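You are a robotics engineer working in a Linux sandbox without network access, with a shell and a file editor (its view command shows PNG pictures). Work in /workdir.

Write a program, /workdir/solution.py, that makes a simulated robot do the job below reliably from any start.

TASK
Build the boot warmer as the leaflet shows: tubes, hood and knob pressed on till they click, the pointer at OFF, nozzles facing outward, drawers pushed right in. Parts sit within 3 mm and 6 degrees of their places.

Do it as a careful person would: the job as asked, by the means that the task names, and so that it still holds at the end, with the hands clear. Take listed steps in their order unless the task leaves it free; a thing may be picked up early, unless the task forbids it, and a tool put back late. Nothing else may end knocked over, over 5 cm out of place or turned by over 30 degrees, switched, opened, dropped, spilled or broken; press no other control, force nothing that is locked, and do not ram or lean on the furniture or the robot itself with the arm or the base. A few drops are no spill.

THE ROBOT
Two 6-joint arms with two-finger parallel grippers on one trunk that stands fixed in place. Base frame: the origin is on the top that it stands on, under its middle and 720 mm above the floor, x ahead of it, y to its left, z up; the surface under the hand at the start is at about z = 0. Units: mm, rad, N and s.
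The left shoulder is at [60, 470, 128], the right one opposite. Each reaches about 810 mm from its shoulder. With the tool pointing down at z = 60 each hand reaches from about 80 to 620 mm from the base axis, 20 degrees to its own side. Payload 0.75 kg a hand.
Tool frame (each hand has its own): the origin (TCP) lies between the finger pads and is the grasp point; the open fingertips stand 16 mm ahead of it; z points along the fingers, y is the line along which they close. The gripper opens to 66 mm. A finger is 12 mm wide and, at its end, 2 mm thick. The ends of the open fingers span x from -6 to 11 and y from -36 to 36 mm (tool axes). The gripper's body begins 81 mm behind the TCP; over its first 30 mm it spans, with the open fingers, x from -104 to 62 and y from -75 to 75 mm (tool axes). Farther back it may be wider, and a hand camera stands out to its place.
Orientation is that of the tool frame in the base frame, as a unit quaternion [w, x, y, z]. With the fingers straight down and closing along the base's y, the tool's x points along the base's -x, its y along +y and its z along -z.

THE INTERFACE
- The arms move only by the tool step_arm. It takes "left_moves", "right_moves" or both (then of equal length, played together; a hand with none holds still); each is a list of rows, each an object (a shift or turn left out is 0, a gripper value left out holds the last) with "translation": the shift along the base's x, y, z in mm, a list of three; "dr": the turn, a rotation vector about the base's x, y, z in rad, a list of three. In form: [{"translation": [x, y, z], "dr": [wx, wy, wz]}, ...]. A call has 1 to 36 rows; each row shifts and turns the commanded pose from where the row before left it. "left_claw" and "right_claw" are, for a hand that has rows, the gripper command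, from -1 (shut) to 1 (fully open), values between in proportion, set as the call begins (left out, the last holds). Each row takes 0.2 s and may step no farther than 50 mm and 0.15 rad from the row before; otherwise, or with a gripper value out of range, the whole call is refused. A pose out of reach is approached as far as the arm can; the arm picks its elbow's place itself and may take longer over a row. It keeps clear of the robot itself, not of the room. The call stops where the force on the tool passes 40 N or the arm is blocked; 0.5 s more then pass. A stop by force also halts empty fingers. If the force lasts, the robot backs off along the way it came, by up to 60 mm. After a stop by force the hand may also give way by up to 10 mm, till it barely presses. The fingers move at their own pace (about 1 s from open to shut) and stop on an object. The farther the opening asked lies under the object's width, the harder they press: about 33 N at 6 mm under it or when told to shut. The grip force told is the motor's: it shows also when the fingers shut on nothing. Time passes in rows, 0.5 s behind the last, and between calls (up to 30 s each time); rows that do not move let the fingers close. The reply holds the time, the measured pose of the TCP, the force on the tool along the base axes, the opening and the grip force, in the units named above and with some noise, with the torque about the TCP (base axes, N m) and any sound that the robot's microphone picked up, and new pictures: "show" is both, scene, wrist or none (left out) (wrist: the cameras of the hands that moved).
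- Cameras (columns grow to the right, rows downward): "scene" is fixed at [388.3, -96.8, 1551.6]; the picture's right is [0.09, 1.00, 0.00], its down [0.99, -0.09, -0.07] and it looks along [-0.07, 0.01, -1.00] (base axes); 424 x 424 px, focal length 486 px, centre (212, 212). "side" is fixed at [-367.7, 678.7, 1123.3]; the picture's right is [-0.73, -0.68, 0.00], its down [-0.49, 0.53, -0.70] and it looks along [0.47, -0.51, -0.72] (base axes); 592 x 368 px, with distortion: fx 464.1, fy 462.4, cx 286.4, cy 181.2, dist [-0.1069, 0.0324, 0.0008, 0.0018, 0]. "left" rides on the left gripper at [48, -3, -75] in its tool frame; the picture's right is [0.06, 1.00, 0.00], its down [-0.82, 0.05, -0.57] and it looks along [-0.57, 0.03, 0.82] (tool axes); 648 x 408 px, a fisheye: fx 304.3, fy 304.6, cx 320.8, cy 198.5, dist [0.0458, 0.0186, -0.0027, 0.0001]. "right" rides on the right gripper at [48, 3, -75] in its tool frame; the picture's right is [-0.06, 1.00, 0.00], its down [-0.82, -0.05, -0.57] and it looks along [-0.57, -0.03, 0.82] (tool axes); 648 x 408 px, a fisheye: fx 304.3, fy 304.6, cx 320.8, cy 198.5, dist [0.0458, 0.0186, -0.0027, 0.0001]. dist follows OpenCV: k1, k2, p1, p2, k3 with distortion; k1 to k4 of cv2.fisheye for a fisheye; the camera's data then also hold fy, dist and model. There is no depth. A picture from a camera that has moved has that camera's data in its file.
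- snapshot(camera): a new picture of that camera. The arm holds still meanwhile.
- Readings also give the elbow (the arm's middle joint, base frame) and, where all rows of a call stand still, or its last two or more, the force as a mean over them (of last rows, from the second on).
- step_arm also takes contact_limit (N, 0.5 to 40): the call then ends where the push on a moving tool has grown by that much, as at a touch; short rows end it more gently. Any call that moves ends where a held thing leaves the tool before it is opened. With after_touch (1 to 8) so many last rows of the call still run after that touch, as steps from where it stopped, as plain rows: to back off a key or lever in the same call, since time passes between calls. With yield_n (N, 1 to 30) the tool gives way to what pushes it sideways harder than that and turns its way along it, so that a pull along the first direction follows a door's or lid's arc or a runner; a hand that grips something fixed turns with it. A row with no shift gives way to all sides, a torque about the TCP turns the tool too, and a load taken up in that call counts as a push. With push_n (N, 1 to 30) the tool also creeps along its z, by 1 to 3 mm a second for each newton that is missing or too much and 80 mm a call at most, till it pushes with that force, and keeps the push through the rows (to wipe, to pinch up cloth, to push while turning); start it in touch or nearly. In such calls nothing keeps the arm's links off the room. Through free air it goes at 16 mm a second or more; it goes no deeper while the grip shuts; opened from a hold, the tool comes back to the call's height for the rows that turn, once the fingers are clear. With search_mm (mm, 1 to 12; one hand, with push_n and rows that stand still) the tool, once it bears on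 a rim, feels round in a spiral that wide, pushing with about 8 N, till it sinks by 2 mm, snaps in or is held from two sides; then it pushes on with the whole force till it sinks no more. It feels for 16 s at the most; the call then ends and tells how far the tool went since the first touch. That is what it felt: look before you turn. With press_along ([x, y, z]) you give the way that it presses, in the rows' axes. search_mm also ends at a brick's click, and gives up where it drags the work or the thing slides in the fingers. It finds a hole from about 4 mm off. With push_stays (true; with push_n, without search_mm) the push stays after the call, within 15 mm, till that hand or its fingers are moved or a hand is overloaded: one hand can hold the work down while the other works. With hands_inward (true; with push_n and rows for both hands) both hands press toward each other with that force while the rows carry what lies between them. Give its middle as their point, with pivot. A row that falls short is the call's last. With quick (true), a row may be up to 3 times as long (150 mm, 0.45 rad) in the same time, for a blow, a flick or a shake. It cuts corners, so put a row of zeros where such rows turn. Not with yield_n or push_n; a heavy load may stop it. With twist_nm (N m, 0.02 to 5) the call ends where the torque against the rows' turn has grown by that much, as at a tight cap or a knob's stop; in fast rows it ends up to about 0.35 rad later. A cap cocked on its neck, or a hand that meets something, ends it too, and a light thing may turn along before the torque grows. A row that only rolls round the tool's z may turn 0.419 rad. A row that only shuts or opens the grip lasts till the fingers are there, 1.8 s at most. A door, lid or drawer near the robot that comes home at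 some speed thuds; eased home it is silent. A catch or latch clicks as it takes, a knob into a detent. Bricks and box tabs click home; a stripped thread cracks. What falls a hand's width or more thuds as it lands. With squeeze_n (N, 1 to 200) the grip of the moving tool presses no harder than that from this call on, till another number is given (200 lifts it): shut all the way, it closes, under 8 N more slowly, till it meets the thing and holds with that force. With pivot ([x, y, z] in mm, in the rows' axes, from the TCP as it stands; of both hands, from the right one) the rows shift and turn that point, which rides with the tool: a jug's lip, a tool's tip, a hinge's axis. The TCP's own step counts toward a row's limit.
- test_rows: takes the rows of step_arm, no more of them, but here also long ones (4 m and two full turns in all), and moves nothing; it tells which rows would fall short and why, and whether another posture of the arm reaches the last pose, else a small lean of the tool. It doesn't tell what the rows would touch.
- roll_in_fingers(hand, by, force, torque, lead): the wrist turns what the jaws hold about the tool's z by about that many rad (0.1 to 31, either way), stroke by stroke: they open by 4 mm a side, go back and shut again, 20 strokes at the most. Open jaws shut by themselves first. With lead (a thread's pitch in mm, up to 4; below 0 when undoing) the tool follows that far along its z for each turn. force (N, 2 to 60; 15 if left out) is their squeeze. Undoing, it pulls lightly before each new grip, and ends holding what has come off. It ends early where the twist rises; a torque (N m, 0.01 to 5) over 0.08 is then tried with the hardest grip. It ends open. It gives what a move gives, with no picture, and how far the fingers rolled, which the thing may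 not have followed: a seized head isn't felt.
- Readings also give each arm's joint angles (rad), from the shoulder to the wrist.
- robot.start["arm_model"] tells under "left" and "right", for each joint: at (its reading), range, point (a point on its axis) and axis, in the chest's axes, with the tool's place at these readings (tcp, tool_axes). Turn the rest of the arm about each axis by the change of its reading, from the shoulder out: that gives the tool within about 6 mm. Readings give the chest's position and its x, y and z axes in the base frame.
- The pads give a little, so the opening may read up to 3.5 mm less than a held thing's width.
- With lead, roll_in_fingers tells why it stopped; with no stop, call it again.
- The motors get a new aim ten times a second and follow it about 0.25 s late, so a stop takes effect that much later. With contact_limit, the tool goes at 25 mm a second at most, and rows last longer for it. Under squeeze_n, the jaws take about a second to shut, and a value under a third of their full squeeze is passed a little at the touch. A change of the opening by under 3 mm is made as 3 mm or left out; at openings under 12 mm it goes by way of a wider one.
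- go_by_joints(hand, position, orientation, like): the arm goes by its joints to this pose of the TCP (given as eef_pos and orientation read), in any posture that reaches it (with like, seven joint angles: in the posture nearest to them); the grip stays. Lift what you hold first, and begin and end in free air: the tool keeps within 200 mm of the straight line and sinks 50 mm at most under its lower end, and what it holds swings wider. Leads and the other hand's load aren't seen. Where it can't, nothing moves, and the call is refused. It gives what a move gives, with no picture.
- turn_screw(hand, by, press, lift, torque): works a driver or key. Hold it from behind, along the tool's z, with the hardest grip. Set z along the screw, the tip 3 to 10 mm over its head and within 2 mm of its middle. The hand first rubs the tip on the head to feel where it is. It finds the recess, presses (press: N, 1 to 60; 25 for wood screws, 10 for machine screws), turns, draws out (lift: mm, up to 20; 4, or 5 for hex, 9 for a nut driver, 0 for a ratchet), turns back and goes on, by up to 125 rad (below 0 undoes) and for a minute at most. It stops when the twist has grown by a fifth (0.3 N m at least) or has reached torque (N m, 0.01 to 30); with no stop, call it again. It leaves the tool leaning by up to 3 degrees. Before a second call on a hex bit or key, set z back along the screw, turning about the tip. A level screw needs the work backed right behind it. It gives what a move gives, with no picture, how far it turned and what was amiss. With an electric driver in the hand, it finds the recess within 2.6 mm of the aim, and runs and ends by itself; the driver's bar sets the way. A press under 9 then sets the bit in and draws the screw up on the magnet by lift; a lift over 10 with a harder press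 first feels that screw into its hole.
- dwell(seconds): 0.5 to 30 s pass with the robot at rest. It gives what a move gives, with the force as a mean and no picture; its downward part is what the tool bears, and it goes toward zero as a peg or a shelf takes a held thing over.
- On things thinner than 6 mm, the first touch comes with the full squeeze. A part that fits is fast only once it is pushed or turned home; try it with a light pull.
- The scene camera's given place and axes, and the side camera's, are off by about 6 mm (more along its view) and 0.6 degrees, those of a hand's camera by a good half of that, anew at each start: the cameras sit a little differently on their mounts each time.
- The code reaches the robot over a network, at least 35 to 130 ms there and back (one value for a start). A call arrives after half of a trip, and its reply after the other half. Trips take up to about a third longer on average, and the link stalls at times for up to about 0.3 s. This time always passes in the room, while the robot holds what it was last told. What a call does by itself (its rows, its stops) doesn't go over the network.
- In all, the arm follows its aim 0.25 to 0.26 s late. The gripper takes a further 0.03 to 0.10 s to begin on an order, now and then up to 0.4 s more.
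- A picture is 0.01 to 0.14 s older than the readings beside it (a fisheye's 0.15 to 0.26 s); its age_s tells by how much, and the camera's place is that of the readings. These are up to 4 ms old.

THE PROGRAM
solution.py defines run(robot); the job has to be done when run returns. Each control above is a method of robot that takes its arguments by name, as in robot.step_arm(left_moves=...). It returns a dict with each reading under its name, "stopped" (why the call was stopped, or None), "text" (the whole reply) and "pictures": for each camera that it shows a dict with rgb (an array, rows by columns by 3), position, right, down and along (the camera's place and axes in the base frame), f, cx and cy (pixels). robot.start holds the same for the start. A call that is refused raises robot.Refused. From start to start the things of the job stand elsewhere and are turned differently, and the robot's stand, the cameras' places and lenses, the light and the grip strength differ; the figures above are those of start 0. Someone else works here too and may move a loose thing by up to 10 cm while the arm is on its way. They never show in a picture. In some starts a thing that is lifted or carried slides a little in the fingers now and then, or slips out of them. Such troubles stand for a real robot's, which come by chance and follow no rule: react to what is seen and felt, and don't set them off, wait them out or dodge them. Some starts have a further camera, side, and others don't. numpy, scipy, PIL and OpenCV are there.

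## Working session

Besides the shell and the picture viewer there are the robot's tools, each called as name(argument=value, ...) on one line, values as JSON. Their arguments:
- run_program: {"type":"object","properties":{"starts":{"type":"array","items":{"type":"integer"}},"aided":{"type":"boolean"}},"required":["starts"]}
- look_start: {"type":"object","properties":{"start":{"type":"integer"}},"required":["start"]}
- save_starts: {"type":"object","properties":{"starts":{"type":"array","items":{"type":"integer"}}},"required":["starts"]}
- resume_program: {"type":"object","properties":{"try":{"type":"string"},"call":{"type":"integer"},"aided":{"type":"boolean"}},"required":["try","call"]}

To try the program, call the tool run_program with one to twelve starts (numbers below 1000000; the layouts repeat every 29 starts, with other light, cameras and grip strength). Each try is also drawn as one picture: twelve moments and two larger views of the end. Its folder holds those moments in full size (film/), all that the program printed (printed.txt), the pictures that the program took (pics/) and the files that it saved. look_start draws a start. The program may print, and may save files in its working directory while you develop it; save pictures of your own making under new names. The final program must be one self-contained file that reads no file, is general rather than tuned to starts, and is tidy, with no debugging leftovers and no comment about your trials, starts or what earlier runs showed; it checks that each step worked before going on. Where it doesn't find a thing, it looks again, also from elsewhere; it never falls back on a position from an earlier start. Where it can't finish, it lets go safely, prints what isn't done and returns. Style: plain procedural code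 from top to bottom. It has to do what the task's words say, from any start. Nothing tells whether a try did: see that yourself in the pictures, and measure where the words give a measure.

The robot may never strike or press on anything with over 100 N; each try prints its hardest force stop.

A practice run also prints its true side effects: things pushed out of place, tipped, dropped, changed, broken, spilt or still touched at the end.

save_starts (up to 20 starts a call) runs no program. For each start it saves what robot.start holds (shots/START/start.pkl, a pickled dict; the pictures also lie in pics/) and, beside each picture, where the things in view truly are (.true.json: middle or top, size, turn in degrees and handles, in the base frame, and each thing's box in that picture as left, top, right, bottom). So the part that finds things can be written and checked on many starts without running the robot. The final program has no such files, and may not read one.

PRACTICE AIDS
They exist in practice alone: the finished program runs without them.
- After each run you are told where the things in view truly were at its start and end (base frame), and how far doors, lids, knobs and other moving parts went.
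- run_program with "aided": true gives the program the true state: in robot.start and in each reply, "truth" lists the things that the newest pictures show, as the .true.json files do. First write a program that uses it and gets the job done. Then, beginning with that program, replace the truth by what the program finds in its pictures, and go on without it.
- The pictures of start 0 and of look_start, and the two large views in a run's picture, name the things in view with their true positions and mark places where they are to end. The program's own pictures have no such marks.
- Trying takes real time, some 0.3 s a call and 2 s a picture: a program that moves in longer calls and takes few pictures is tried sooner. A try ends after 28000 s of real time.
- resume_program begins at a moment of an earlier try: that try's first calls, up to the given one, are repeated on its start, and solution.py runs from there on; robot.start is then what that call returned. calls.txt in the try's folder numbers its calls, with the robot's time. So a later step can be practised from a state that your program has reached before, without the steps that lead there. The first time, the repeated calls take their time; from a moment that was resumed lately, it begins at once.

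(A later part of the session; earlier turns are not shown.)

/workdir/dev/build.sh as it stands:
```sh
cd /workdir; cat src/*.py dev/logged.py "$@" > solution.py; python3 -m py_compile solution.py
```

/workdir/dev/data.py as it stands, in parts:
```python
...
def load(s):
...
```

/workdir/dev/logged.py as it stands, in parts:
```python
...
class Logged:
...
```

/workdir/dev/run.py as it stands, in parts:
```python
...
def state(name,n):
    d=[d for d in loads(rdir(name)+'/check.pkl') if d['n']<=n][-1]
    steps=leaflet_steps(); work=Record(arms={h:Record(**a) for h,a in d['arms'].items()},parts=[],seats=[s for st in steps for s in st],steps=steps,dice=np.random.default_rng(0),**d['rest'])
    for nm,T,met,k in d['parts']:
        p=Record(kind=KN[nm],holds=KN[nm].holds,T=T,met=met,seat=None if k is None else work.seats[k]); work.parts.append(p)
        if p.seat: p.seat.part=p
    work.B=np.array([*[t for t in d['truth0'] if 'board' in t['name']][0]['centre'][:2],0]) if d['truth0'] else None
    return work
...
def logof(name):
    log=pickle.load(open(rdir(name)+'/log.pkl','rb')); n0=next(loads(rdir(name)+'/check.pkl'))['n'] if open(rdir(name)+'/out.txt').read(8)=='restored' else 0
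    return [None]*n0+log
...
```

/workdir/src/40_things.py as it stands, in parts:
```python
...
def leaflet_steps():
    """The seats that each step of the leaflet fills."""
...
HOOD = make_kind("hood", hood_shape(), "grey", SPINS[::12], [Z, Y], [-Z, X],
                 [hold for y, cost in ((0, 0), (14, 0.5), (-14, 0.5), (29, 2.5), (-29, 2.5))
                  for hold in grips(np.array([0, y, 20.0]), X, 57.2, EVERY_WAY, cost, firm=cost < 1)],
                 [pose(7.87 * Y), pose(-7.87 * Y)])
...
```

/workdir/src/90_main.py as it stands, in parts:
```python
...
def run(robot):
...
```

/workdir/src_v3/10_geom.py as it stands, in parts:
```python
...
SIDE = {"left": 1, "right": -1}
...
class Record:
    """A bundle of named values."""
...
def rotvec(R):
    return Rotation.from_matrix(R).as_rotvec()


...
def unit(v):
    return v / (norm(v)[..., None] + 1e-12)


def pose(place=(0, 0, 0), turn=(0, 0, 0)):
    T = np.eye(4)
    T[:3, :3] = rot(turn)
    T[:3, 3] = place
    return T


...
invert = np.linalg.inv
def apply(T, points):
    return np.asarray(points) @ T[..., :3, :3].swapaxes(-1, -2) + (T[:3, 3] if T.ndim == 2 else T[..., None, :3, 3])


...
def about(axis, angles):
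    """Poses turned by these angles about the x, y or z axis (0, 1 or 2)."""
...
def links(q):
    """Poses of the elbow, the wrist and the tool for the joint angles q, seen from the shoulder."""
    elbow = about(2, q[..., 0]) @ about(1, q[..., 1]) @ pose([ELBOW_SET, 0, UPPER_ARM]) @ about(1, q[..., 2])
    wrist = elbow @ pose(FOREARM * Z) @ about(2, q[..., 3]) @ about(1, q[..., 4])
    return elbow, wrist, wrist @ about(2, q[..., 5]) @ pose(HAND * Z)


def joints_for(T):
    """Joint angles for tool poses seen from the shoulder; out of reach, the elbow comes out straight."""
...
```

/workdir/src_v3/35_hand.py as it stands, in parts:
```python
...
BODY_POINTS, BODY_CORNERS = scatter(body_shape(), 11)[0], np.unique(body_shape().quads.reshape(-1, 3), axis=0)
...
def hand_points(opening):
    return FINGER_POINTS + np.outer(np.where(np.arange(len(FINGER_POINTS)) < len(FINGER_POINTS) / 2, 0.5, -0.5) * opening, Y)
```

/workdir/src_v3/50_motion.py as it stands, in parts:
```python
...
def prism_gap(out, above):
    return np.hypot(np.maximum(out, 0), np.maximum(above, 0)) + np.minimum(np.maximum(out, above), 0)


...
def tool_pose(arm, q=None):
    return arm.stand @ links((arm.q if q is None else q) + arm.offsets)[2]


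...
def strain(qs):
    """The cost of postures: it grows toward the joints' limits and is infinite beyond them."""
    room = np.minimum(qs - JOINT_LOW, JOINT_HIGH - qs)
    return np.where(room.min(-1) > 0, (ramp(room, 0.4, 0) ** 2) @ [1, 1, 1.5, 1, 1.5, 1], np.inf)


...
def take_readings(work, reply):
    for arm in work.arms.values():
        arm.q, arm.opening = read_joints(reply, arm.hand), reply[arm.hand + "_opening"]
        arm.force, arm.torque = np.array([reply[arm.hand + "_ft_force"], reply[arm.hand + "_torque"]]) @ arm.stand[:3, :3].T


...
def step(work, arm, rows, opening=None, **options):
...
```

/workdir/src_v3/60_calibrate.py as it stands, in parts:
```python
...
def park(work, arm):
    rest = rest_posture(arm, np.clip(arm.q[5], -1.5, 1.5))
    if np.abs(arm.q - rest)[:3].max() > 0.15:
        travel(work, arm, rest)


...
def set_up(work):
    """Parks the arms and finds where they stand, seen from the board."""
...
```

```bash
cd /workdir && sed -n 1,37p runs/021_start45/out.txt | cut -c1-150; sed -n 128,273p runs/021_start45/out.txt | cut -c1-130 | grep -v "support\|again"
```

```text
   spot nozzle 0.76 [ 93.7 295.2  49. ]
   spot nozzle 0.57 [158.3 172.7  21.6]
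   spot drawer 0.59 [-125.6  230.6   21.9]
   spot long tube 0.74 [ 50.8 519.2  17.6]
   spot long tube 0.74 [ 50.8 519.2  17.5]
   spot short tube 0.63 [-22.5 361.5  27. ]
   spot short tube 0.58 [ 50.8 489.2  18.2]
   spot short tube 0.54 [ 50.8 549.4  16.9]
   spot long tube 0.42 [-38.5 335.9  26.5]
   spot long tube 0.36 [ -6.5 387.1  27.9]
   spot hood 0.81 [-148.9  363.3   24.4]
   spot hood 0.29 [-166.   337.9   18.2]
   spot hood 0.25 [162.2 277.4  35.6]
   spot cartridge 0.32 [-327.7   65.6   21.3]
   spot cartridge 0.22 [148.2 281.1  33.2]
   spot nozzle 0.68 [ 141.6 -203.6   20.2]
   spot nozzle 0.57 [ 140.1 -335.    20.1]
   spot nozzle 0.29 [ 143.6 -175.4   33.2]
   spot drawer 0.63 [ -91.6 -213.2   21.6]
   spot knob 0.88 [-189.2 -318.6    9.3]
   spot long tube 0.66 [ 105.1 -385.5   88.9]
   spot short tube 0.70 [  -1.4 -462.4   18.1]
   spot long tube 0.43 [ -30.5 -454.3   18.3]
   spot short tube 0.47 [ 104.9 -385.5   59.8]
   spot short tube 0.31 [-221.5 -384.9    7.9]
   spot cartridge 0.81 [-107.1 -397.7   31. ]
   spot cartridge 0.27 [ -29.9 -453.9    6. ]
   support 0.67 4695 [ 0.   0.1 -0.  -0.1 -0.1  0.7] 2
   support 0.59 7041 [-0.1  0.1 -0.   0.1 -0.1  0.2] 2
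   again nozzle 0.66 963 [ 0.4 -0.2  0.2]
   again nozzle 0.62 618 [-0.2 -0.6  0.7]
   again drawer 0.58 2484 [-0.  -0.3 -0.2]
   again long tube 0.73 2052 [-0.2  0.   0.3]
   again short tube 0.58 1617 [ 0.2 -0.1 -0.4]
   again hood 0.79 2538 [-0.4 -0.1 -0.4]
   spot cartridge 0.41 [115.4 -43.1  35.6]
   spot cartridge 0.28 [132.1  47.5  37.5]
      feed -5.2 lag 4.9 [-0.2  0.7 -0.2] [-1.9 -1.8 10. ]
      eased [ 0.4  0.7 -0. ] [0.  1.6 0. ] [ 0. -1.  0.]
   placed cartridge 0.72 [  -0.1   -0.9 -179.9    0.6   -0.6    0.3] err[0.4 0.4 1.1] yaw -90/-90 tilt 1/0
== #188 t=494 cartridge left cost 4.5 grip 86 from [115.4 -43.1  35.6] to flat [-212.  152.    0.]
   seen 0.01 [-0.2  0.1 -0.2 -0.4  0.5 -0.2] err[112.1 -42.5 -45.6] yaw -107/-90 tilt 36/0
!! TROUBLE #191 it is not where it was
   spot cartridge 0.63 [181.3 109.1  10. ]
   spot cartridge 0.29 [92.1 95.4 64.9]
   spot cartridge 0.40 [148.1  76.3  36.1]
   spot cartridge 0.32 [-302.5   37.2   19.5]
   spot cartridge 0.28 [-86.8 -61.7 102.6]
   spot cartridge 0.30 [-300.6   46.5   24.7]
   spot cartridge 0.27 [183.9 241.6  28.1]
   spot cartridge 0.27 [126.  598.9  17.8]
   spot cartridge 0.28 [ 13.2 -10.4 118.4]
   spot cartridge 0.39 [174.2  87.8  22. ]
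   spot cartridge 0.36 [187.9 545.   21.6]
   spot cartridge 0.35 [-58.5 -91.7  83.5]
   spot cartridge 0.31 [-28.5 -58.4  85.1]
   spot cartridge 0.24 [-20.1 -23.4  96.9]
   spot cartridge 0.45 [113.2  69.5  16.3]
   spot cartridge 0.29 [  64.7 -108.7  102.4]
   spot cartridge 0.31 [156.6 297.6  27.8]
   spot cartridge 0.30 [-367.7   64.1   21.8]
   spot cartridge 0.28 [156.3 241.4  27.9]
   spot cartridge 0.28 [156.4 241.4  27.9]
   spot cartridge 0.24 [-34.5  -2.6 106.1]
   spot cartridge 0.37 [ 53.2 136.9 102.7]
   spot cartridge 0.22 [22.4 49.9 80.9]
== #310 t=1089 cartridge left cost 1.6 grip 131 from [ 53.2 136.9 102.7] to seat [41.  -0.3 59. ]
   seen 0.18 [ -4.  -16.9 -14.6  -1.4  -0.4   1.6] err[ 48.8 136.5  23.3] yaw -129/-90 tilt 24/0
!! TROUBLE #312 it is not where it was
   spot nozzle 0.52 [158.5 172.2  20.9]
   spot cartridge 0.69 [181.9 107.4   9. ]
   spot cartridge 0.66 [ 18.2 -27.8  88.6]
   spot cartridge 0.29 [  87.5 -110.1   88.7]
   spot short tube 0.51 [-22.7 361.9  26. ]
   spot cartridge 0.34 [151.6 243.2  41.1]
   spot cartridge 0.32 [183.  260.3  33.2]
   spot cartridge 0.25 [-259.8  624.2   10.8]
   spot cartridge 0.46 [-38.6 -87.6  75.8]
   spot cartridge 0.41 [178.1  72.3  36. ]
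   spot cartridge 0.37 [156.2  38.7  21.6]
== #347 t=1269 cartridge left cost 5.1 grip 21 from [156.2  38.7  21.6] to flat [-212.  152.    0.]
   seen 0.15 [-0.3  0.2  0.7  0.1  0.1 -0.8] err[-24.6 -70.2  10.9] yaw -83/33 tilt 10/90
!! TROUBLE #349 it is not where it was
   spot cartridge 0.80 [181.3 108.9  10.1]
   spot cartridge 0.33 [176.5 105.5  23.5]
   spot cartridge 0.52 [166.5 103.9  30.8]
   spot cartridge 0.23 [-372.9  153.9   38.3]
!! TROUBLE #374 there is no way to move the cartridge
   spot cartridge 0.32 [-46.4 -68.6  79.2]
!! GAVE UP the cartridge could not be fitted
```

View /workdir/runs/021_start45/film.png

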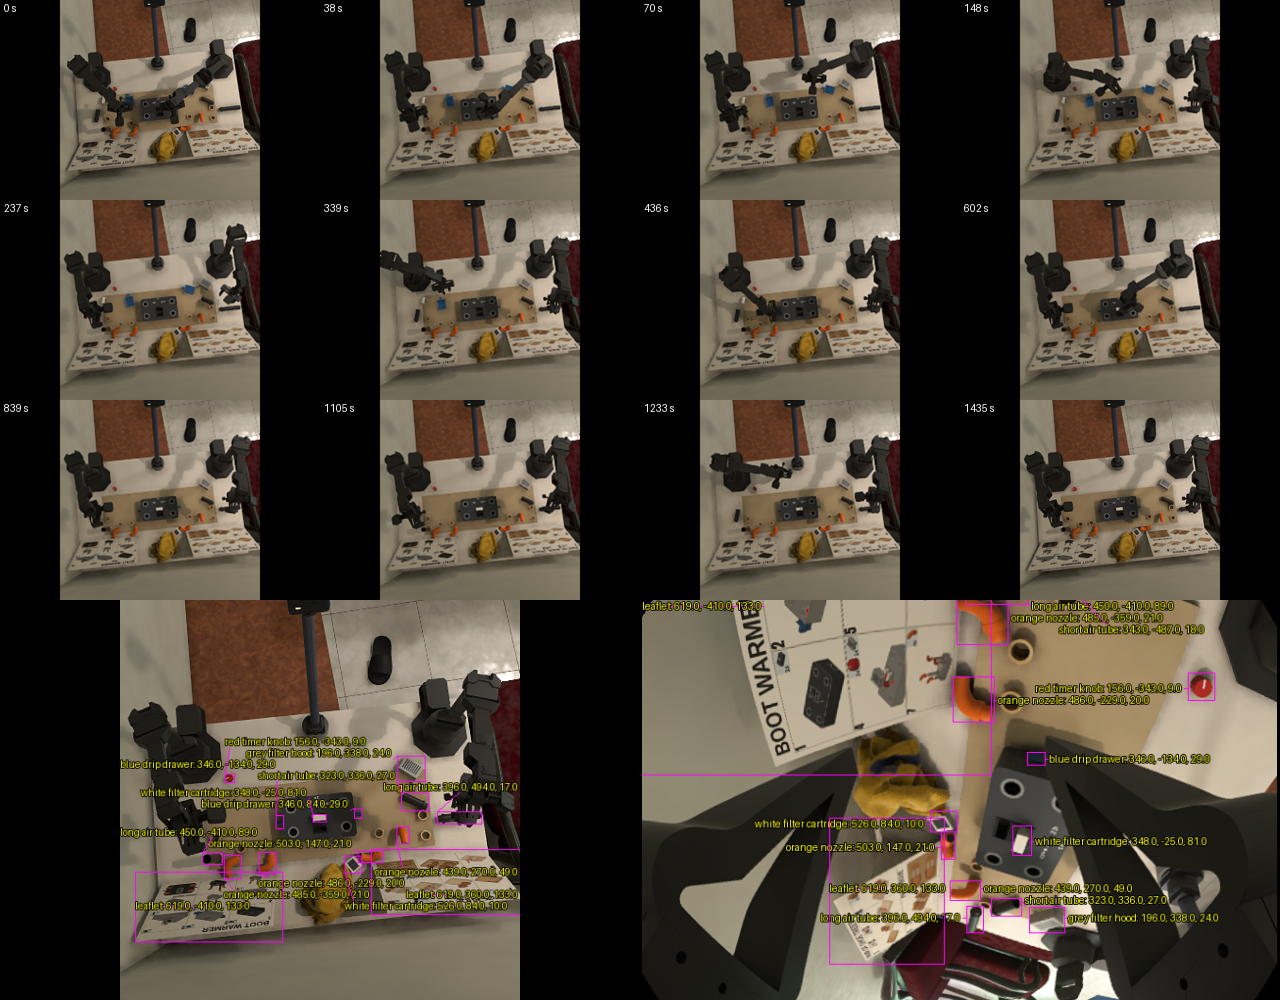

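```bash
cd /workdir && python3 - <<'EOF'
import json,glob,cv2,numpy as np
for s in (16,0,17):
    for f in sorted(glob.glob(f'shots/{s}/pics/*.true.json'))[:1]:
        for t in json.load(open(f))['things']:
            if 'leaf' in t['name']: print(s,t)
import pickle
ims=[]
for s in range(29):
    f=glob.glob(f'shots/{s}/pics/*scene.png')
    ims.append(cv2.imread(f[0])[100:400,40:400] if f else np.zeros((300,360,3),np.uint8))
print(len(ims))
ims.append(ims[0]*0)
cv2.imwrite('tmp/a.png',cv2.resize(np.vstack([np.hstack(ims[i:i+6]) for i in range(0,30,6)]),None,fx=.8,fy=.8,interpolation=cv2.INTER_AREA))
EOF
sed -n 146,207p runs/021_start46/out.txt | cut -c1-150 | grep -v "support"
```

```text
29
   placed cartridge 0.80 [ -0.    0.  180.   -0.5   0.8   0.5] err[-0.9 -1.   0.4] yaw -90/90 tilt 0/0
== #231 t=519 hood left cost 1.0 grip 83 from [-64.2 410.3  24.7] to seat [21.4 -0.6 79. ]
   seen 0.92 [-0.7 -0.3 -0.1  0.2 -0.2 -0.1] err[-0.   0.1 -0.4] yaw 160/160 tilt 1/0
   seen 0.91 [ 0.3  0.1  0.1 -0.   0.1  0. ] err[-0.1  0.2 -0.4] yaw 160/160 tilt 0/0
!! TROUBLE #240 the fingers do not get round it
   again short tube 0.67 1419 [ 0.2  0.1 -0.2]
   again hood 0.73 5226 [-0.   0.5  0.3]
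== #253 t=578 hood left cost 1.0 grip 82 from [-64.1 410.7  24.9] to seat [21.8 -1.  79. ]
   seen 0.86 [-0.4 -0.  -0.2 -0.1 -0.5  0.3] err[-0.2  0.2  0.2] yaw 160/160 tilt 0/0
   seen 0.81 [ 0.3  0.  -0.   0.1  0.4 -0.4] err[-0.   0.7 -0.2] yaw 160/160 tilt 0/0
!! TROUBLE #262 the fingers do not get round it
   again short tube 0.53 1476 [ 0.  -0.1  0.1]
   again hood 0.85 6168 [-0.2 -0.2 -0. ]
== #275 t=630 hood left cost 1.9 grip 89 from [-64.2 410.5  24.7] to seat [21.8 -1.1 79. ]
   seen 0.91 [-0.   0.   0.   0.2 -0.1 -0.2] err[-0.   0.4 -0.4] yaw 160/160 tilt 0/0
   seen 0.88 [ 0.  -0.4  0.2  0.3  0.2  0.4] err[ 0.2  0.6 -0. ] yaw 161/160 tilt 0/0
!! TROUBLE #285 the fingers do not get round it
   again short tube 0.59 1752 [0.  0.1 0.1]
   again hood 0.79 5547 [-0.2 -0.1 -0.2]
== #297 t=691 hood left cost 3.4 grip 83 from [-64.  410.5  24.8] to seat [22.4 -1.6 79. ]
   seen 0.91 [-0.6 -0.5 -0.2  0.1 -0.  -0.3] err[ 0.2  0.5 -0.5] yaw 160/160 tilt 1/0
   seen 0.89 [ 0.   0.3  0.2 -0.1 -0.2  0.4] err[ 0.   0.3 -0.1] yaw 160/160 tilt 0/0
!! TROUBLE #307 the fingers do not get round it
   again short tube 0.63 1773 [-0.2 -0.1 -0.4]
   again hood 0.67 5022 [-0.1  0.1 -0.3]
== #320 t=756 hood left cost 3.5 grip 82 from [-64.1 410.3  24.6] to seat [22.4 -1.6 79. ]
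   seen 0.84 [-0.3  0.  -0.2  0.  -0.4  0.4] err[-0.1 -0.1 -0. ] yaw 160/160 tilt 0/0
   seen 0.83 [-0.   0.2  0.2 -0.2 -0.3  0.3] err[-0.3 -0.3  0.3] yaw 160/160 tilt 0/0
   at [-0.4 -0.  -0.3  0.4 -0.6 -2.4] [ 0.8 -0.7  1.8]
   shut 56.7 57.2 [-1.6  0.2  6.3]
   held 0.89 1860 [ 0.4  0.1  0.3  0.1 -0.5  0. ] open 56.7 err[-0.3 -0.5  0.3] yaw 160/161 tilt 0/0
   #335 stopped in row 11 (left hand): the held thing left the tool; the commanded pose is now the measured one []
!! TROUBLE #335 stopped in row 11 (left hand): the held thing left the tool; the commanded pose is now the measured one
   again nozzle 0.74 1599 [ 0.   0.4 -0.1]
   spot hood 0.66 [-40.3 279.   38.2]
!! TROUBLE #344 there is no way to move the hood
   again nozzle 0.73 1356 [ 0.1 -0.1 -0.3]
   again hood 0.76 3072 [ 0.3 -0.  -0.2]
!! TROUBLE #351 there is no way to move the hood
   again nozzle 0.68 663 [-0.1 -0.4 -1.1]
   again hood 0.71 2481 [ 0.1 -0.4  0.1]
!! TROUBLE #359 there is no way to move the hood
   again nozzle 0.71 891 [-0.7  0.5  1.2]
   again hood 0.79 2682 [-0.2  0.2 -0.3]
!! GAVE UP the hood could not be fitted
```

View /workdir/tmp/a.png

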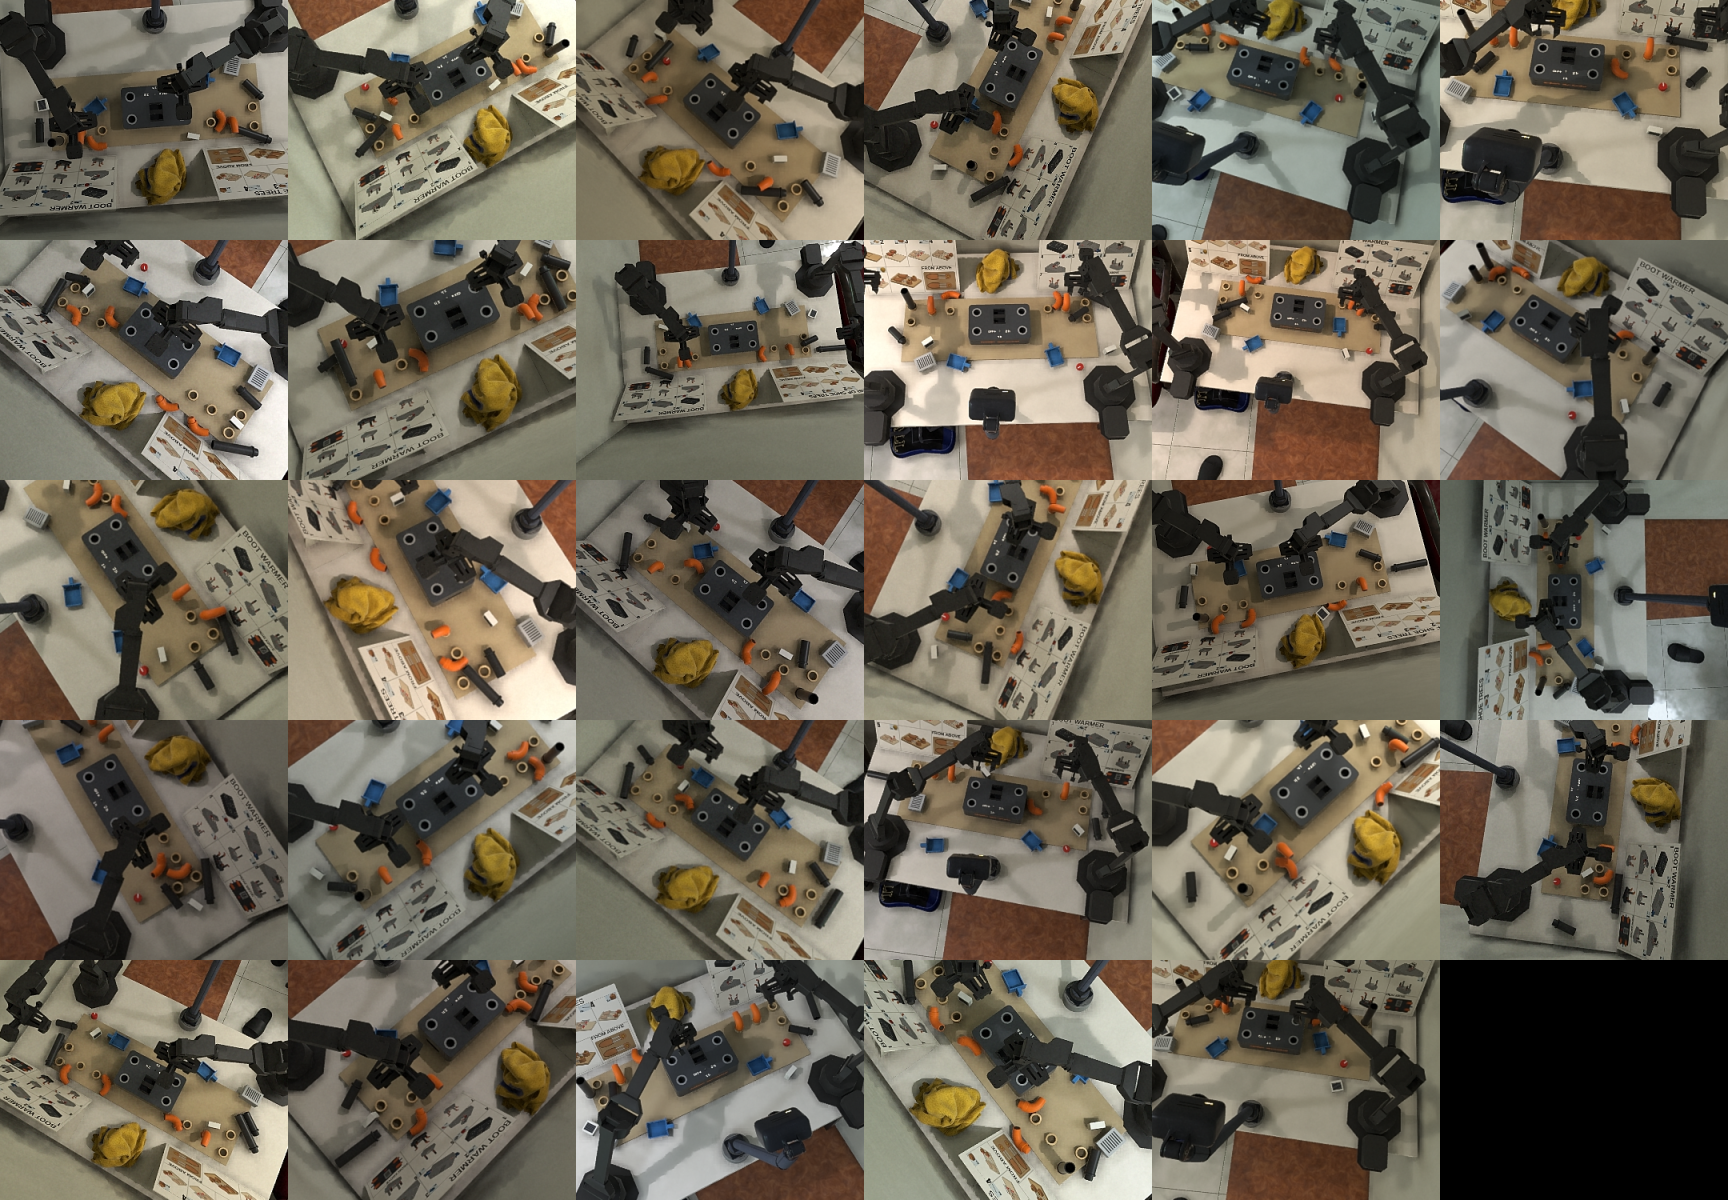

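```bash
cd /workdir && export OMP_NUM_THREADS=1 OPENBLAS_NUM_THREADS=1 && cat > tmp/q1.py <<'EOF'
exec(open('/workdir/dev/run.py').read())
log=logof('021_start45')
seen=0
for n,k,r in log:
    for t in r.get('truth',[]):
        if 'leaf' in t['name'] and seen<2: print(t); seen+=1
log=logof('021_start46'); w=state('021_start46',231); arm=w.arms['left']; p=[p for p in w.parts if p.kind is HOOD][0]
for n in list(range(232,242))+list(range(321,333)):
    nm,k,r=log[n-1]
    take_readings(w,r); T=tool_pose(arm)
    print(n,len(k.get('left_moves',[])),np.sum([m.get('translation',[0,0,0]) for m in k.get('left_moves',[{}])],0),'| tool',T[:3,3],T[:3,2].round(2),'F',arm.force,(arm.torque*10).round(),'q',(arm.q*100).round().astype(int),r['stopped'], r['left_opening'])
EOF
python3 tmp/q1.py
```

```text
{'name': 'leaflet', 'centre': [619.0, 360.0, 133.0], 'size': [420.0, 193.0, 265.0], 'yaw': -90.0, 'tilt': 0, 'foot_top_z': [0.0, 265.0]}
{'name': 'leaflet', 'centre': [619.0, -410.0, 133.0], 'size': [420.0, 193.0, 265.0], 'yaw': -90.0, 'tilt': 0, 'foot_top_z': [0.0, 265.0]}
232 0 [0 0 0] | tool [100.6 339.  398. ] [ 0.3 -0.1 -0.9] F [-0.2  0.3 -0. ] [-0. -0. -0.] q [-30 -12 117  -1 173  84] None 41.9
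233 14 [-179.7   25.4 -310.7] | tool [-82.7 366.9  89.7] [ 0.2  0.5 -0.9] F [ 1.5 -2.6 -0.2] [1. 1. 1.] q [-95 -33 249  44 132  87] None 65.7
234 2 [  2.8   7.  -18.9] | tool [-80.6 371.6  73. ] [ 0.2  0.5 -0.9] F [ 0.  -1.2  1.4] [1. 1. 0.] q [-93 -29 253  46 125  84] None 65.7
235 3 [  3.7   7.4 -14.6] | tool [-77.1 377.9  58. ] [ 0.2  0.5 -0.9] F [ 1.6 -0.9  1.7] [1. 1. 1.] q [-90 -26 257  49 118  83] None 65.7
236 2 [  3.4   9.1 -15.6] | tool [-73.7 386.7  44.4] [ 0.2  0.5 -0.9] F [-0.6 -0.4  1.4] [0. 1. 0.] q [-86 -22 259  51 111  83] None 65.7
237 1 [  3.    5.1 -11.5] | tool [-71.7 388.1  38.8] [ 0.2  0.5 -0.9] F [0.5 0.1 1.4] [1. 0. 1.] q [-85 -20 260  53 108  82] None 65.7
238 1 [ 1.   3.7 -6. ] | tool [-71.9 388.5  38.7] [ 0.2  0.5 -0.9] F [-0.3 -0.1  1.7] [0. 0. 1.] q [-85 -20 260  53 108  82] None 65.7
239 1 [ 1.2  3.3 -5.8] | tool [-72.  388.6  38.6] [ 0.2  0.5 -0.9] F [ 0.5 -0.9  2.2] [1. 1. 1.] q [-85 -20 260  53 108  82] None 65.7
240 1 [ 1.3  3.2 -5.7] | tool [-72.2 388.4  38.4] [ 0.2  0.5 -0.9] F [-0.5 -0.7  1.8] [1. 0. 1.] q [-85 -20 260  52 108  82] None 65.7
241 1 [ 1.2 -2.4  2.5] | tool [-71.9 388.3  39.2] [ 0.2  0.5 -0.9] F [ 2.1 -1.5 -1.7] [-0. -0. -0.] q [-85 -21 261  53 108  82] None 65.7
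321 27 [  76.2 -166.7  -65.8] | tool [-78.  368.4  88.1] [ 0.2  0.5 -0.9] F [ 0.4 -1.1  2.1] [1. 1. 1.] q [ -94  -30  248   46  132 -229] None 65.7
322 1 [  2.2   8.2 -13.6] | tool [-76.6 375.6  74.6] [ 0.2  0.5 -0.9] F [-0.6  0.2  2.4] [0. 1. 1.] q [ -91  -29  253   47  126 -227] None 65.7
323 3 [  2.4   7.2 -13.3] | tool [-74.5 382.9  62.3] [ 0.2  0.5 -0.9] F [-0.2 -0.6  2. ] [1. 1. 0.] q [ -88  -27  256   49  120 -227] None 65.7
324 2 [  3.3   7.8 -15.9] | tool [-73.8 387.6  54.2] [ 0.2  0.5 -0.9] F [-0.4 -0.7  0.9] [1. 1. 0.] q [ -86  -26  259   51  115 -229] None 65.7
325 1 [ 2.7  2.9 -7.3] | tool [-71.2 389.9  46.6] [ 0.2  0.5 -0.9] F [ 0.1 -0.2  2.3] [1. 1. 1.] q [ -84  -23  260   52  112 -229] None 65.7
326 1 [  2.    6.5 -10.5] | tool [-68.8 394.2  38.7] [ 0.2  0.5 -0.9] F [ 0.5 -1.2  1.6] [1. 1. 1.] q [ -81  -20  261   53  108 -230] None 65.7
327 1 [0.9 0.7 0.7] | tool [-68.9 394.3  38.5] [ 0.2  0.5 -0.9] F [-1.2 -1.   1.6] [1. 0. 1.] q [ -81  -20  261   53  108 -230] None 65.7
328 1 [-0.2  1.8 -2.1] | tool [-69.  394.4  38.4] [ 0.2  0.5 -0.9] F [0.4 0.1 1.6] [1. 1. 1.] q [ -81  -20  261   53  108 -230] None 65.7
329 1 [-0.1  1.7 -1.9] | tool [-69.  394.5  38.4] [ 0.2  0.5 -0.9] F [ 0.8 -0.7  1.8] [1. 0. 1.] q [ -81  -20  261   53  108 -230] None 65.7
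330 7 [0 0 0] | tool [-68.9 395.2  38.3] [ 0.2  0.5 -0.9] F [-1.6  0.2  6.3] [-1.  1.  1.] q [ -81  -20  261   54  108 -230] None 56.7
331 1 [ 1.5 -2.6  7.7] | tool [-70.8 396.   40.9] [ 0.1  0.5 -0.9] F [-0.1  0.2 -3.1] [-1. -1. -0.] q [ -81  -21  261   53  109 -228] None 56.7
332 2 [ 1.5 -1.   9.1] | tool [-69.9 395.5  50.1] [ 0.2  0.5 -0.9] F [ 0.4  0.4 -2.9] [-1. -0. -0.] q [ -81  -25  260   52  113 -226] None 56.7
```

```bash
cd /workdir && grep -l test_rows dev/* tmp/*.py 2>/dev/null; grep -rl "fall short\|falls short" runs/*/out.txt runs/*/printed.txt 2>/dev/null | head; export OMP_NUM_THREADS=1 OPENBLAS_NUM_THREADS=1 && cat > tmp/q1.py <<'EOF'
exec(open('/workdir/dev/run.py').read())
log=logof('021_start46'); w=state('021_start46',231); arm=w.arms['left']
for n in (236,238,240,262,285,307,324,327,329):
    nm,k,r=log[n-1]; take_readings(w,r); e,wr,t=links(arm.q)
    B=apply(t,BODY_POINTS); F=apply(t,hand_points(66))
    def g(P):
        v=prism_gap(np.hypot(P[:,0],P[:,1])-113,P[:,2]+43); i=v.argmin(); return v[i].round(),P[i].round(),apply(invert(t),P[i]).round()
    print(n,arm.q.round(2),'tool',t[:3,3],'wrist',wr[:3,3],'elbow',e[:3,3],g(B),g(F), 'minr',np.hypot(B[:,0],B[:,1]).min().round())
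print(log[237][2]['text'])
EOF
python3 tmp/q1.py
```

```text
dev/e6.py
236 [-0.9 -0.2  2.6  0.5  1.1  0.8] tool [164.3 -55.8 -82.1] wrist [ 131.2 -152.1   89.8] elbow [ -4.8   5.6 305.8] (np.float64(25.0), array([ 91., -69., -18.]), array([ -4., -65., -74.])) (np.float64(4.0), array([104., -54., -43.]), array([ -1., -58., -42.])) minr 102.0
238 [-0.8 -0.2  2.6  0.5  1.1  0.8] tool [166.1 -54.  -87.8] wrist [ 132.9 -150.    84.3] elbow [ -1.2   1.4 305.8] (np.float64(20.0), array([ 93., -67., -23.]), array([ -4., -65., -74.])) (np.float64(5.0), array([105., -52., -49.]), array([ -1., -58., -43.])) minr 103.0
240 [-0.8 -0.2  2.6  0.5  1.1  0.8] tool [165.8 -54.  -88.1] wrist [ 132.6 -150.    84. ] elbow [ -1.2   1.4 305.8] (np.float64(20.0), array([ 93., -67., -23.]), array([ -4., -65., -74.])) (np.float64(4.0), array([105., -52., -49.]), array([ -1., -58., -43.])) minr 103.0
262 [-0.8 -0.2  2.6  0.5  1.1 -2.3] tool [168.  -49.2 -83.8] wrist [ 133.6 -146.4   87.3] elbow [ -5.    5.4 305.8] (np.float64(11.0), array([ 72., -87., -32.]), array([ 38.,  75., -79.])) (np.float64(4.0), array([102., -57., -43.]), array([  9.,  59., -50.])) minr 103.0
285 [ 0.  -0.3  2.6 -0.3  1.   2.2] tool [165.3 -47.5 -84.1] wrist [183.3   0.3 109.1] elbow [-46.2  -0.1 302.3] (np.float64(25.0), array([116.,  15., -18.]), array([ 18., -70., -74.])) (np.float64(1.0), array([109., -33., -46.]), array([-19., -57., -35.])) minr 100.0
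307 [-0.8 -0.2  2.6  0.5  1.1  0.8] tool [167.1 -53.1 -87.8] wrist [ 131.5 -148.8   83.9] elbow [ -2.2   2.5 305.8] (np.float64(19.0), array([ 93., -65., -24.]), array([ -4., -65., -74.])) (np.float64(5.0), array([104., -54., -43.]), array([ -2., -59., -51.])) minr 103.0
324 [-0.9 -0.3  2.6  0.5  1.1 -2.3] tool [164.2 -54.8 -72.4] wrist [ 129.3 -151.3   99.1] elbow [-12.3  14.4 305.3] (np.float64(23.0), array([ 68., -91., -20.]), array([ 38.,  75., -79.])) (np.float64(4.0), array([ 98., -63., -46.]), array([ 18.,  57., -38.])) minr 102.0
327 [-0.8 -0.2  2.6  0.5  1.1 -2.3] tool [169.  -48.2 -88. ] wrist [ 137.1 -144.8   84. ] elbow [ -1.7   1.8 305.8] (np.float64(8.0), array([ 74., -86., -35.]), array([ 38.,  75., -79.])) (np.float64(5.0), array([107., -51., -42.]), array([  2.,  59., -51.])) minr 104.0
329 [-0.8 -0.2  2.6  0.5  1.1 -2.3] tool [168.9 -48.  -88.2] wrist [ 136.9 -144.5   83.8] elbow [ -1.8   1.9 305.8] (np.float64(8.0), array([ 74., -86., -35.]), array([ 38.,  75., -79.])) (np.float64(5.0), array([107., -50., -42.]), array([  2.,  59., -50.])) minr 104.0
time: 533.8
left_eef_pos: [226.1, 416.0, 40.2]
left_orientation: [-0.162, 0.813, 0.52, 0.207]
left_ft_force: [-0.3, -0.1, 1.7]
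left_torque: [0.03, 0.03, 0.07]
left_opening: 65.7
left_grasp_force: 0.0
left_joint angles: [0.846, -0.202, 0.0, 2.604, -0.525, 1.084, -0.824]
left_elbow: [58.9, 471.9, 434.0]
left hand out of reach, approached as far as the arm can: row 1 (row 1: the arm would meet the robot's body; short by 7.0 mm and 0.0 rad)
right_eef_pos: [396.8, -365.8, 396.3]
right_orientation: [-0.138, 0.762, -0.625, 0.099]
right_ft_force: [1.0, -0.9, -1.1]
right_torque: [-0.01, -0.07, 0.01]
right_opening: 65.7
right_grasp_force: 0.1
right_joint angles: [0.309, -0.108, 0.0, 1.148, -0.017, 1.759, -1.464]
right_elbow: [85.9, -461.7, 433.0]
left joints allow a turn about the tool's z of: [0.0, 0.0]
chest position: [0.2, 0.0, 128.0]
chest axes: [[1.0, 0.0, 0.0], [0.0, 1.0, 0.0], [0.0, 0.0, 1.0]]
```

```bash
cd /workdir && cat dev/e6.py | cut -c1-260; export OMP_NUM_THREADS=1; cat > tmp/q2.py <<'EOF'
exec(open('/workdir/dev/run.py').read())
import re,collections
C=collections.Counter()
for d in sorted(glob.glob('/workdir/runs/0[12][0-9]_*')):
    if not os.path.exists(d+'/log.pkl'): continue
    try: log=pickle.load(open(d+'/log.pkl','rb'))
    except Exception as e: continue
    for n,e in enumerate(log):
        for l in e[2]['text'].split('\n'):
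            if 'out of reach' in l:
                m=re.findall(r'row \d+: ([^;]*); short by ([\d.]+) mm and ([\d.]+)',l)
                if os.path.basename(d)>='019' and m: print(os.path.basename(d),n+1,l[:5],m[-1],len(m))
                C[m[-1][0] if m else l]+=1
print(C)
EOF
python3 tmp/q2.py | cut -c1-150 | tail -70
```

```text
def run(robot):
    work=setup(robot); park(work,'right'); park(work,'left'); rng=np.random.default_rng(0); out=[]
    for h in SIDE:
        arm=work.arms[h]; S=shoulder_of(h); n=0
        while n<150:
            a=rng.uniform(-1.7,.4)*SIDE[h]; r=rng.uniform(110,230) if n<115 else rng.uniform(330,520)
            if n>=115: a=rng.uniform(-1.75,-1.3)*SIDE[h]
            T=pose([r*np.cos(a),r*np.sin(a),rng.uniform(-118,-50)])@about(2,rng.uniform(-3.14,3.14))@about(1,np.pi-rng.uniform(0,1))@about(2,rng.uniform(-3.14,3.14))
            q=joints_for(T); q1=joints_for(pose([0,0,60])@T@pose(-60*Z))
            if strain(q)>9 or strain(q1)>9 or abs(q-q1).max()>1 or (apply(T,BODY_POINTS)[:,2]<-125).any(): continue
            qs=np.vstack([np.linspace(arm.q,q1,19),np.linspace(q1,q,19)[1:]]); t=links(qs)[2]
            rows=[{"translation":(b[:3,3]-a[:3,3]).tolist(),"dr":rotvec(b[:3,:3]@a[:3,:3].T).tolist()} for a,b in zip(t,t[1:])]
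            try: rr=robot.test_rows(**{h+'_moves':rows}); out.append((h,qs,{k:v for k,v in rr.items() if k not in('truth','pictures')}))
            except robot.Refused as e: out.append((h,qs,dict(text='REF '+str(e))))
            n+=1
    pickle.dump(out,open('log.pkl','wb'))Traceback (most recent call last):
  File "/workdir/tmp/q2.py", line 9, in <module>
    for l in e[2]['text'].split('\n'):
             ~^^^
KeyError: 2
```

```bash
cd /workdir && export OMP_NUM_THREADS=1; sed -i "s/for n,e in enumerate(log):/for n,e in enumerate(log if os.path.basename(d)>='012' else []):/" tmp/q2.py; python3 tmp/q2.py | cut -c1-150 | tail -70; ls runs | head -30 | tr '\n' ' '
```

```text
003_start5 004_start5 005_start24 005_start6 006_start24 007_start24 008_start24 009_start24 010_start24 011_start0 011_start1 011_start10 011_start11 011_start2 011_start3 011_start4 011_start5 011_start6 011_start7 011_start8 011_start9 012_start1 012_start12 012_start13 012_start14 012_start15 012_start16 012_start17 012_start18 012_start19 Traceback (most recent call last):
  File "/workdir/tmp/q2.py", line 9, in <module>
    for l in e[2]['text'].split('\n'):
             ~^^^
KeyError: 2
```

```bash
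cd /workdir && export OMP_NUM_THREADS=1; sed -i "s/if os.path.basename(d)>='012'/if os.path.basename(d)>='014' and isinstance(log[0],tuple) and isinstance(log[0][1],dict)/" tmp/q2.py; python3 tmp/q2.py | cut -c1-150 | tail -70; ls runs | tail -n +30 | tr '\n' ' '
```

```text
021_start46 237 left  ("the arm would meet the robot's body", '8.0', '0.0') 1
021_start46 238 left  ("the arm would meet the robot's body", '7.0', '0.0') 1
021_start46 239 left  ("the arm would meet the robot's body", '7.0', '0.0') 1
021_start46 240 left  ("the arm would meet the robot's body", '7.0', '0.0') 1
021_start46 257 left  ("the arm would meet the robot's body", '11.0', '0.0') 1
021_start46 259 left  ("the arm would meet the robot's body", '8.0', '0.0') 1
021_start46 260 left  ("the arm would meet the robot's body", '9.0', '0.0') 1
021_start46 261 left  ("the arm would meet the robot's body", '9.0', '0.0') 1
021_start46 262 left  ("the arm would meet the robot's body", '8.0', '0.0') 1
021_start46 282 left  ("the arm would meet the robot's body", '12.0', '0.017') 1
021_start46 283 left  ("the arm would meet the robot's body", '10.0', '0.017') 1
021_start46 284 left  ("the arm would meet the robot's body", '10.0', '0.017') 1
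021_start46 285 left  ("the arm would meet the robot's body", '9.0', '0.017') 1
021_start46 301 left  ("the arm would meet the robot's body", '16.0', '0.0') 1
021_start46 302 left  ("the arm would meet the robot's body", '13.0', '0.0') 1
021_start46 304 left  ("the arm would meet the robot's body", '8.0', '0.0') 1
021_start46 305 left  ("the arm would meet the robot's body", '7.0', '0.0') 1
021_start46 306 left  ("the arm would meet the robot's body", '7.0', '0.0') 1
021_start46 307 left  ("the arm would meet the robot's body", '6.0', '0.017') 1
021_start46 324 left  ("the arm would meet the robot's body", '7.0', '0.0') 1
021_start46 326 left  ("the arm would meet the robot's body", '3.0', '0.0') 1
Counter({"the arm would meet the robot's body": 21, 'joint 5 at its end (1 is at the shoulder)': 1})
012_start19 012_start4 012_start6 012_start7 013_start16 013_start18 013_start20 013_start21 013_start22 013_start23 013_start24 013_start25 013_start26 013_start27 013_start28 014_start8 014_start9 015_start11 015_start24 015_start8 015_start9 016_start11 017_start11 018_start11 019_start29 019_start30 019_start31 019_start32 019_start33 019_start34 020_start35 020_start36 020_start37 020_start38 020_start39 020_start40 020_start41 020_start42 021_start43 021_start44 021_start45 021_start46 021_start47 021_start48 021_start49 021_start50 
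```

```bash
cd /workdir && cat > dev/e9.py <<'EOF'


def run(robot):
    robot=Logged(robot); steps=leaflet_steps()
    work = Record(robot=robot, arms={}, parts=[], seats=[seat for seats in steps for seat in seats], failures=[],
                  board=np.eye(4), base=np.eye(4), mast=None, unseen_height=175, dice=np.random.default_rng(0))
    robot.work=work; set_up(work)
    for h in SIDE: park(work,work.arms[h])
    rng=np.random.default_rng(0); out=[]
    def guard(T,o):
        P=apply(T,np.vstack([hand_points(o),BODY_POINTS])); return prism_gap(np.hypot(P[...,0],P[...,1])-113,P[...,2]+43).min(-1)
    for h,o in (('left',66),('right',66),('left',30),('right',30)):
        arm=work.arms[h]; step(work,arm,[{}]*7,o); n=0
        while n<260:
            a=rng.uniform(-1.6,.5)*SIDE[h]; r=rng.uniform(90,220)
            T=pose([r*np.cos(a),r*np.sin(a),rng.uniform(-120,-75)])@about(2,rng.uniform(-3.14,3.14))@about(1,np.pi-rng.uniform(0,1.3))@about(2,rng.uniform(-3.14,3.14))
            d=unit(np.array([np.cos(a),np.sin(a),0])*rng.uniform(0,1)+rng.uniform(0,1)*Z-rng.uniform(0,1)*T[:3,2])
            if not -16<guard(T,o)<-4: continue
            Ts=np.array([pose(s*d)@T for s in np.linspace(42,0,22)]); qq=joints_for(Ts)
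            if guard(Ts[0],o)<16 or strain(qq).max()>9 or np.abs(qq-qq[0]).max()>1 or (apply(T,BODY_POINTS)[:,2]<-125).any(): continue
            qs=np.vstack([np.linspace(arm.q,qq[0],15),qq[1:]]); t=links(qs)[2]
            rows=[{"translation":(b[:3,3]-a[:3,3]).tolist(),"dr":rotvec(b[:3,:3]@a[:3,:3].T).tolist()} for a,b in zip(t,t[1:])]
            try: rr=robot.robot.test_rows(**{h+'_moves':rows}); out.append((h,o,qs,arm.lead,rr['text']))
            except robot.Refused as e: out.append((h,o,qs,arm.lead,'REF '+str(e)))
            n+=1
    pickle.dump(out,open('probe.pkl','wb'))
EOF
cat src/60_calibrate.py | sed -n 95,179p; sh dev/build.sh dev/e9.py
```

```text
    """The board's pose in the robot's frame, roughly, from the fixed cameras."""
    for camera in ("scene", "side" if "side" in robot.start["pictures"] else "scene", "scene"):
        picture = robot.snapshot(camera=camera)["pictures"][camera]
        view = make_view(picture, invert(pose(350 * X)) @ given_camera(picture))
        T, match = match_landmarks(view, np.eye(4), [(0, 1), (0, 1), (0.45, 0.03)], [(200, 8), (240, 8), (0, 1)])
        if match > 0.14:
            return pose(350 * X) @ T
    raise Trouble("the work board is not to be seen")


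def sight_fixture(view, roughly):
    """Measures from the board and the base where the camera was; roughly tells that it is known only to some degrees."""
    T = np.eye(4)
    if roughly:
        T = match_landmarks(view, view.camera, [(0.21, 0.015), (0.21, 0.015), (0.16, 0.04)], [(0, 1), (0, 1), (30, 15)])[0]
    found = fit(FIXTURE, T, [view], [0.03] * 3 + [20] * 3, (8, 6, 4, 2.5, 1.5), pivot=view.camera, spacing=5)
    doubt = 9 * invert(found.firmness + 1e-6 * np.eye(6)) + np.diag(np.square([0.002] * 3 + [0.5] * 3))
    return Record(q=view.q, camera=invert(found.T) @ view.camera, met=found.met, weight=np.linalg.cholesky(invert(doubt)).T)


def adjust(arm, sightings):
    """Finds the joints' offsets, the camera's seat and the arm's stand that explain the sightings best."""
    spread = np.r_[[0.02] * 3, [0.06] * 3, [0.007] * 3, [3] * 3, 0.01, 0.01, 0.025, 25, 25, 10]
    qs = np.array([sighting.q for sighting in sightings])

    def misses(x):
        x = x * spread
        arm.offsets, arm.mount, arm.stand = x[:6], arm.given_mount @ twist(x[6:12]), arm.given_stand @ twist(x[12:])
        cameras = invert(tool_pose(arm, qs) @ arm.mount)
        return np.array([s.weight @ untwist(camera @ s.camera) for s, camera in zip(sightings, cameras)])

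    x, trust = np.zeros(18), np.ones(len(sightings))
    for scale in (100, 30, 10, 5, 4, 3, 3):
        miss = misses(x)
        slopes = np.array([((misses(x + 0.01 * d) - miss) * trust[:, None]).ravel() for d in np.eye(18)]) * 100
        x -= np.linalg.solve(slopes @ slopes.T + np.eye(18), slopes @ (miss * trust[:, None]).ravel() + x)
        trust = 1 / np.sqrt(1 + (norm(misses(x)) / scale) ** 2)
    return norm(misses(x))


def bench_spots(work, low, high):
    """Points of a grid on the free part of the bench."""
    spots = grid(np.arange(low[0], high[0], 30), np.arange(low[1], high[1], 30), [20.0])
    return spots[(room_gap(work, spots) > 0) & (np.abs(spots[:, 1]) < BENCH_END) & (support_gap(work, spots) > -10)]


def calibrate(work, arm):
    """Looks at the base and then all over the arm's half of the bench; returns the pictures."""
    sightings, views = [], []
    for attempt in range(3):
        for view in tour(work, arm, grid([-60, 0, 60], [-110, 0, 110], [BASE_TOP]), 6, (230, 330)):
            sighting = max(sight_fixture(view, True), sight_fixture(view, False), key=lambda sighting: sighting.met)
            views.append(view)
            if sighting.met > 0.4:
                sightings.append(sighting)
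                misses = adjust(arm, sightings)
        if len(sightings) >= 4 and (misses < 6).sum() >= 4:
            break
    else:
        raise Trouble(f"the {arm.hand} arm could not be calibrated")
    for view in tour(work, arm, bench_spots(work, *HALVES[arm.hand]), 10):
        sighting = sight_fixture(view, False)
        views.append(view)
        if sighting.met > 0.4:
            sightings.append(sighting)
            adjust(arm, sightings)
    return [pose_view(arm, view) for view in views]


def set_up(work):
    """Parks the arms and finds where they stand, seen from the board."""
    robot = work.robot
    for hand in SIDE:
        picture = robot.start["pictures"][hand]
        mount = invert(read_tool(robot.start, hand)) @ given_camera(picture)
        work.arms[hand] = Record(hand=hand, offsets=np.zeros(6), mount=mount, given_mount=mount, stand=shoulder_of(hand),
                                 lead=np.zeros(6), held=None, lens=make_view(picture, None).lens)
    take_readings(work, robot.start)
    for arm in work.arms.values():
        rest = rest_posture(arm, 0)
        steer(work, arm, [np.r_[arm.q[0], rest[1:]], rest], opening=66)
    to_board = invert(find_board(robot))
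    work.mast = to_board[:3, 3]
    for arm in work.arms.values():
        arm.stand = arm.given_stand = to_board @ shoulder_of(arm.hand)
```

run_program(starts=[46], aided=true)

```text
start 46: the program ran to its end; ended at 75 s after 1047 calls; force stops 0; side effects: none; picture: runs/022_start46/film.png
truly, at the start (base frame, mm): orange nozzle middle [389.0, 240.0, 49.0], turned 0.0 degrees; orange nozzle middle [322.0, -183.0, 24.0], turned 39.0 degrees; orange nozzle middle [436.0, 306.0, 21.0], turned 13.0 degrees; orange nozzle middle [406.0, -278.0, 26.0], turned -85.0 degrees; white filter cartridge middle [134.0, 341.0, 27.0], turned 154.0 degrees; blue drip drawer middle [190.0, 263.0, 22.0], turned 127.0 degrees; white filter cartridge middle [88.0, -330.0, 22.0], turned -39.0 degrees; blue drip drawer middle [140.0, -150.0, 21.0], turned -154.0 degrees; long air tube middle [400.0, 410.0, 89.0], turned -90.0 degrees; long air tube middle [400.0, -360.0, 89.0], turned -90.0 degrees; short air tube middle [309.0, 461.0, 23.0], turned 103.0 degrees; short air tube middle [272.0, -365.0, 27.0], turned 23.0 degrees; grey filter hood middle [231.0, 435.0, 25.0], turned 160.0 degrees; red timer knob middle [229.0, -297.0, 18.0], turned 61.0 degrees; boot warmer base middle [295.0, 25.0, 49.0], turned -90.0 degrees; beige work board middle [295.0, 25.0, 14.0], turned -90.0 degrees
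truly, at the end (base frame, mm): orange nozzle middle [389.0, 240.0, 49.0], turned 0.0 degrees; orange nozzle middle [322.0, -183.0, 24.0], turned 39.0 degrees; orange nozzle middle [436.0, 306.0, 21.0], turned 13.0 degrees; orange nozzle middle [406.0, -278.0, 26.0], turned -85.0 degrees; white filter cartridge middle [134.0, 341.0, 27.0], turned 154.0 degrees; blue drip drawer middle [190.0, 263.0, 22.0], turned 127.0 degrees; white filter cartridge middle [88.0, -330.0, 22.0], turned -39.0 degrees; blue drip drawer middle [140.0, -150.0, 21.0], turned -154.0 degrees; long air tube middle [400.0, 410.0, 89.0], turned -90.0 degrees; long air tube middle [400.0, -360.0, 89.0], turned -90.0 degrees; short air tube middle [309.0, 461.0, 23.0], turned 103.0 degrees; short air tube middle [272.0, -365.0, 27.0], turned 23.0 degrees; grey filter hood middle [231.0, 435.0, 25.0], turned 160.0 degrees; red timer knob middle [229.0, -297.0, 18.0], turned 61.0 degrees; leaflet middle [569.0, -360.0, 133.0], turned -90.0 degrees; leaflet middle [569.0, 410.0, 133.0], turned -90.0 degrees
```

```bash
cd /workdir && sh dev/build.sh; export OMP_NUM_THREADS=1; python3 - <<'EOF'
import pickle,collections,re
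P=pickle.load(open('/workdir/runs/022_start46/probe.pkl','rb'))
for p in P[:5]: print(p[0],p[1],p[4][:600],'\n')
C=collections.Counter(m for p in P for m in set(re.findall(r'row \d+: ([^;]*);',p[4])))
print(C, sum('row' not in p[4] for p in P))
EOF
```

```text
left 66 left hand would fall short: row 28, 29, 30, 31, 32, 33, 34, 35 (row 28: the arm would meet the robot's body; short by 5.0 mm and 0.0 rad; no clear posture reaches the last pose from here; it does with the tool turned by [-0.244, 0.105, 0.017] rad about the base axes) 

left 66 every row is in reach 

left 66 every row is in reach 

left 66 every row is in reach 

left 66 every row is in reach 

Counter({"the arm would meet the robot's body": 360}) 0
```

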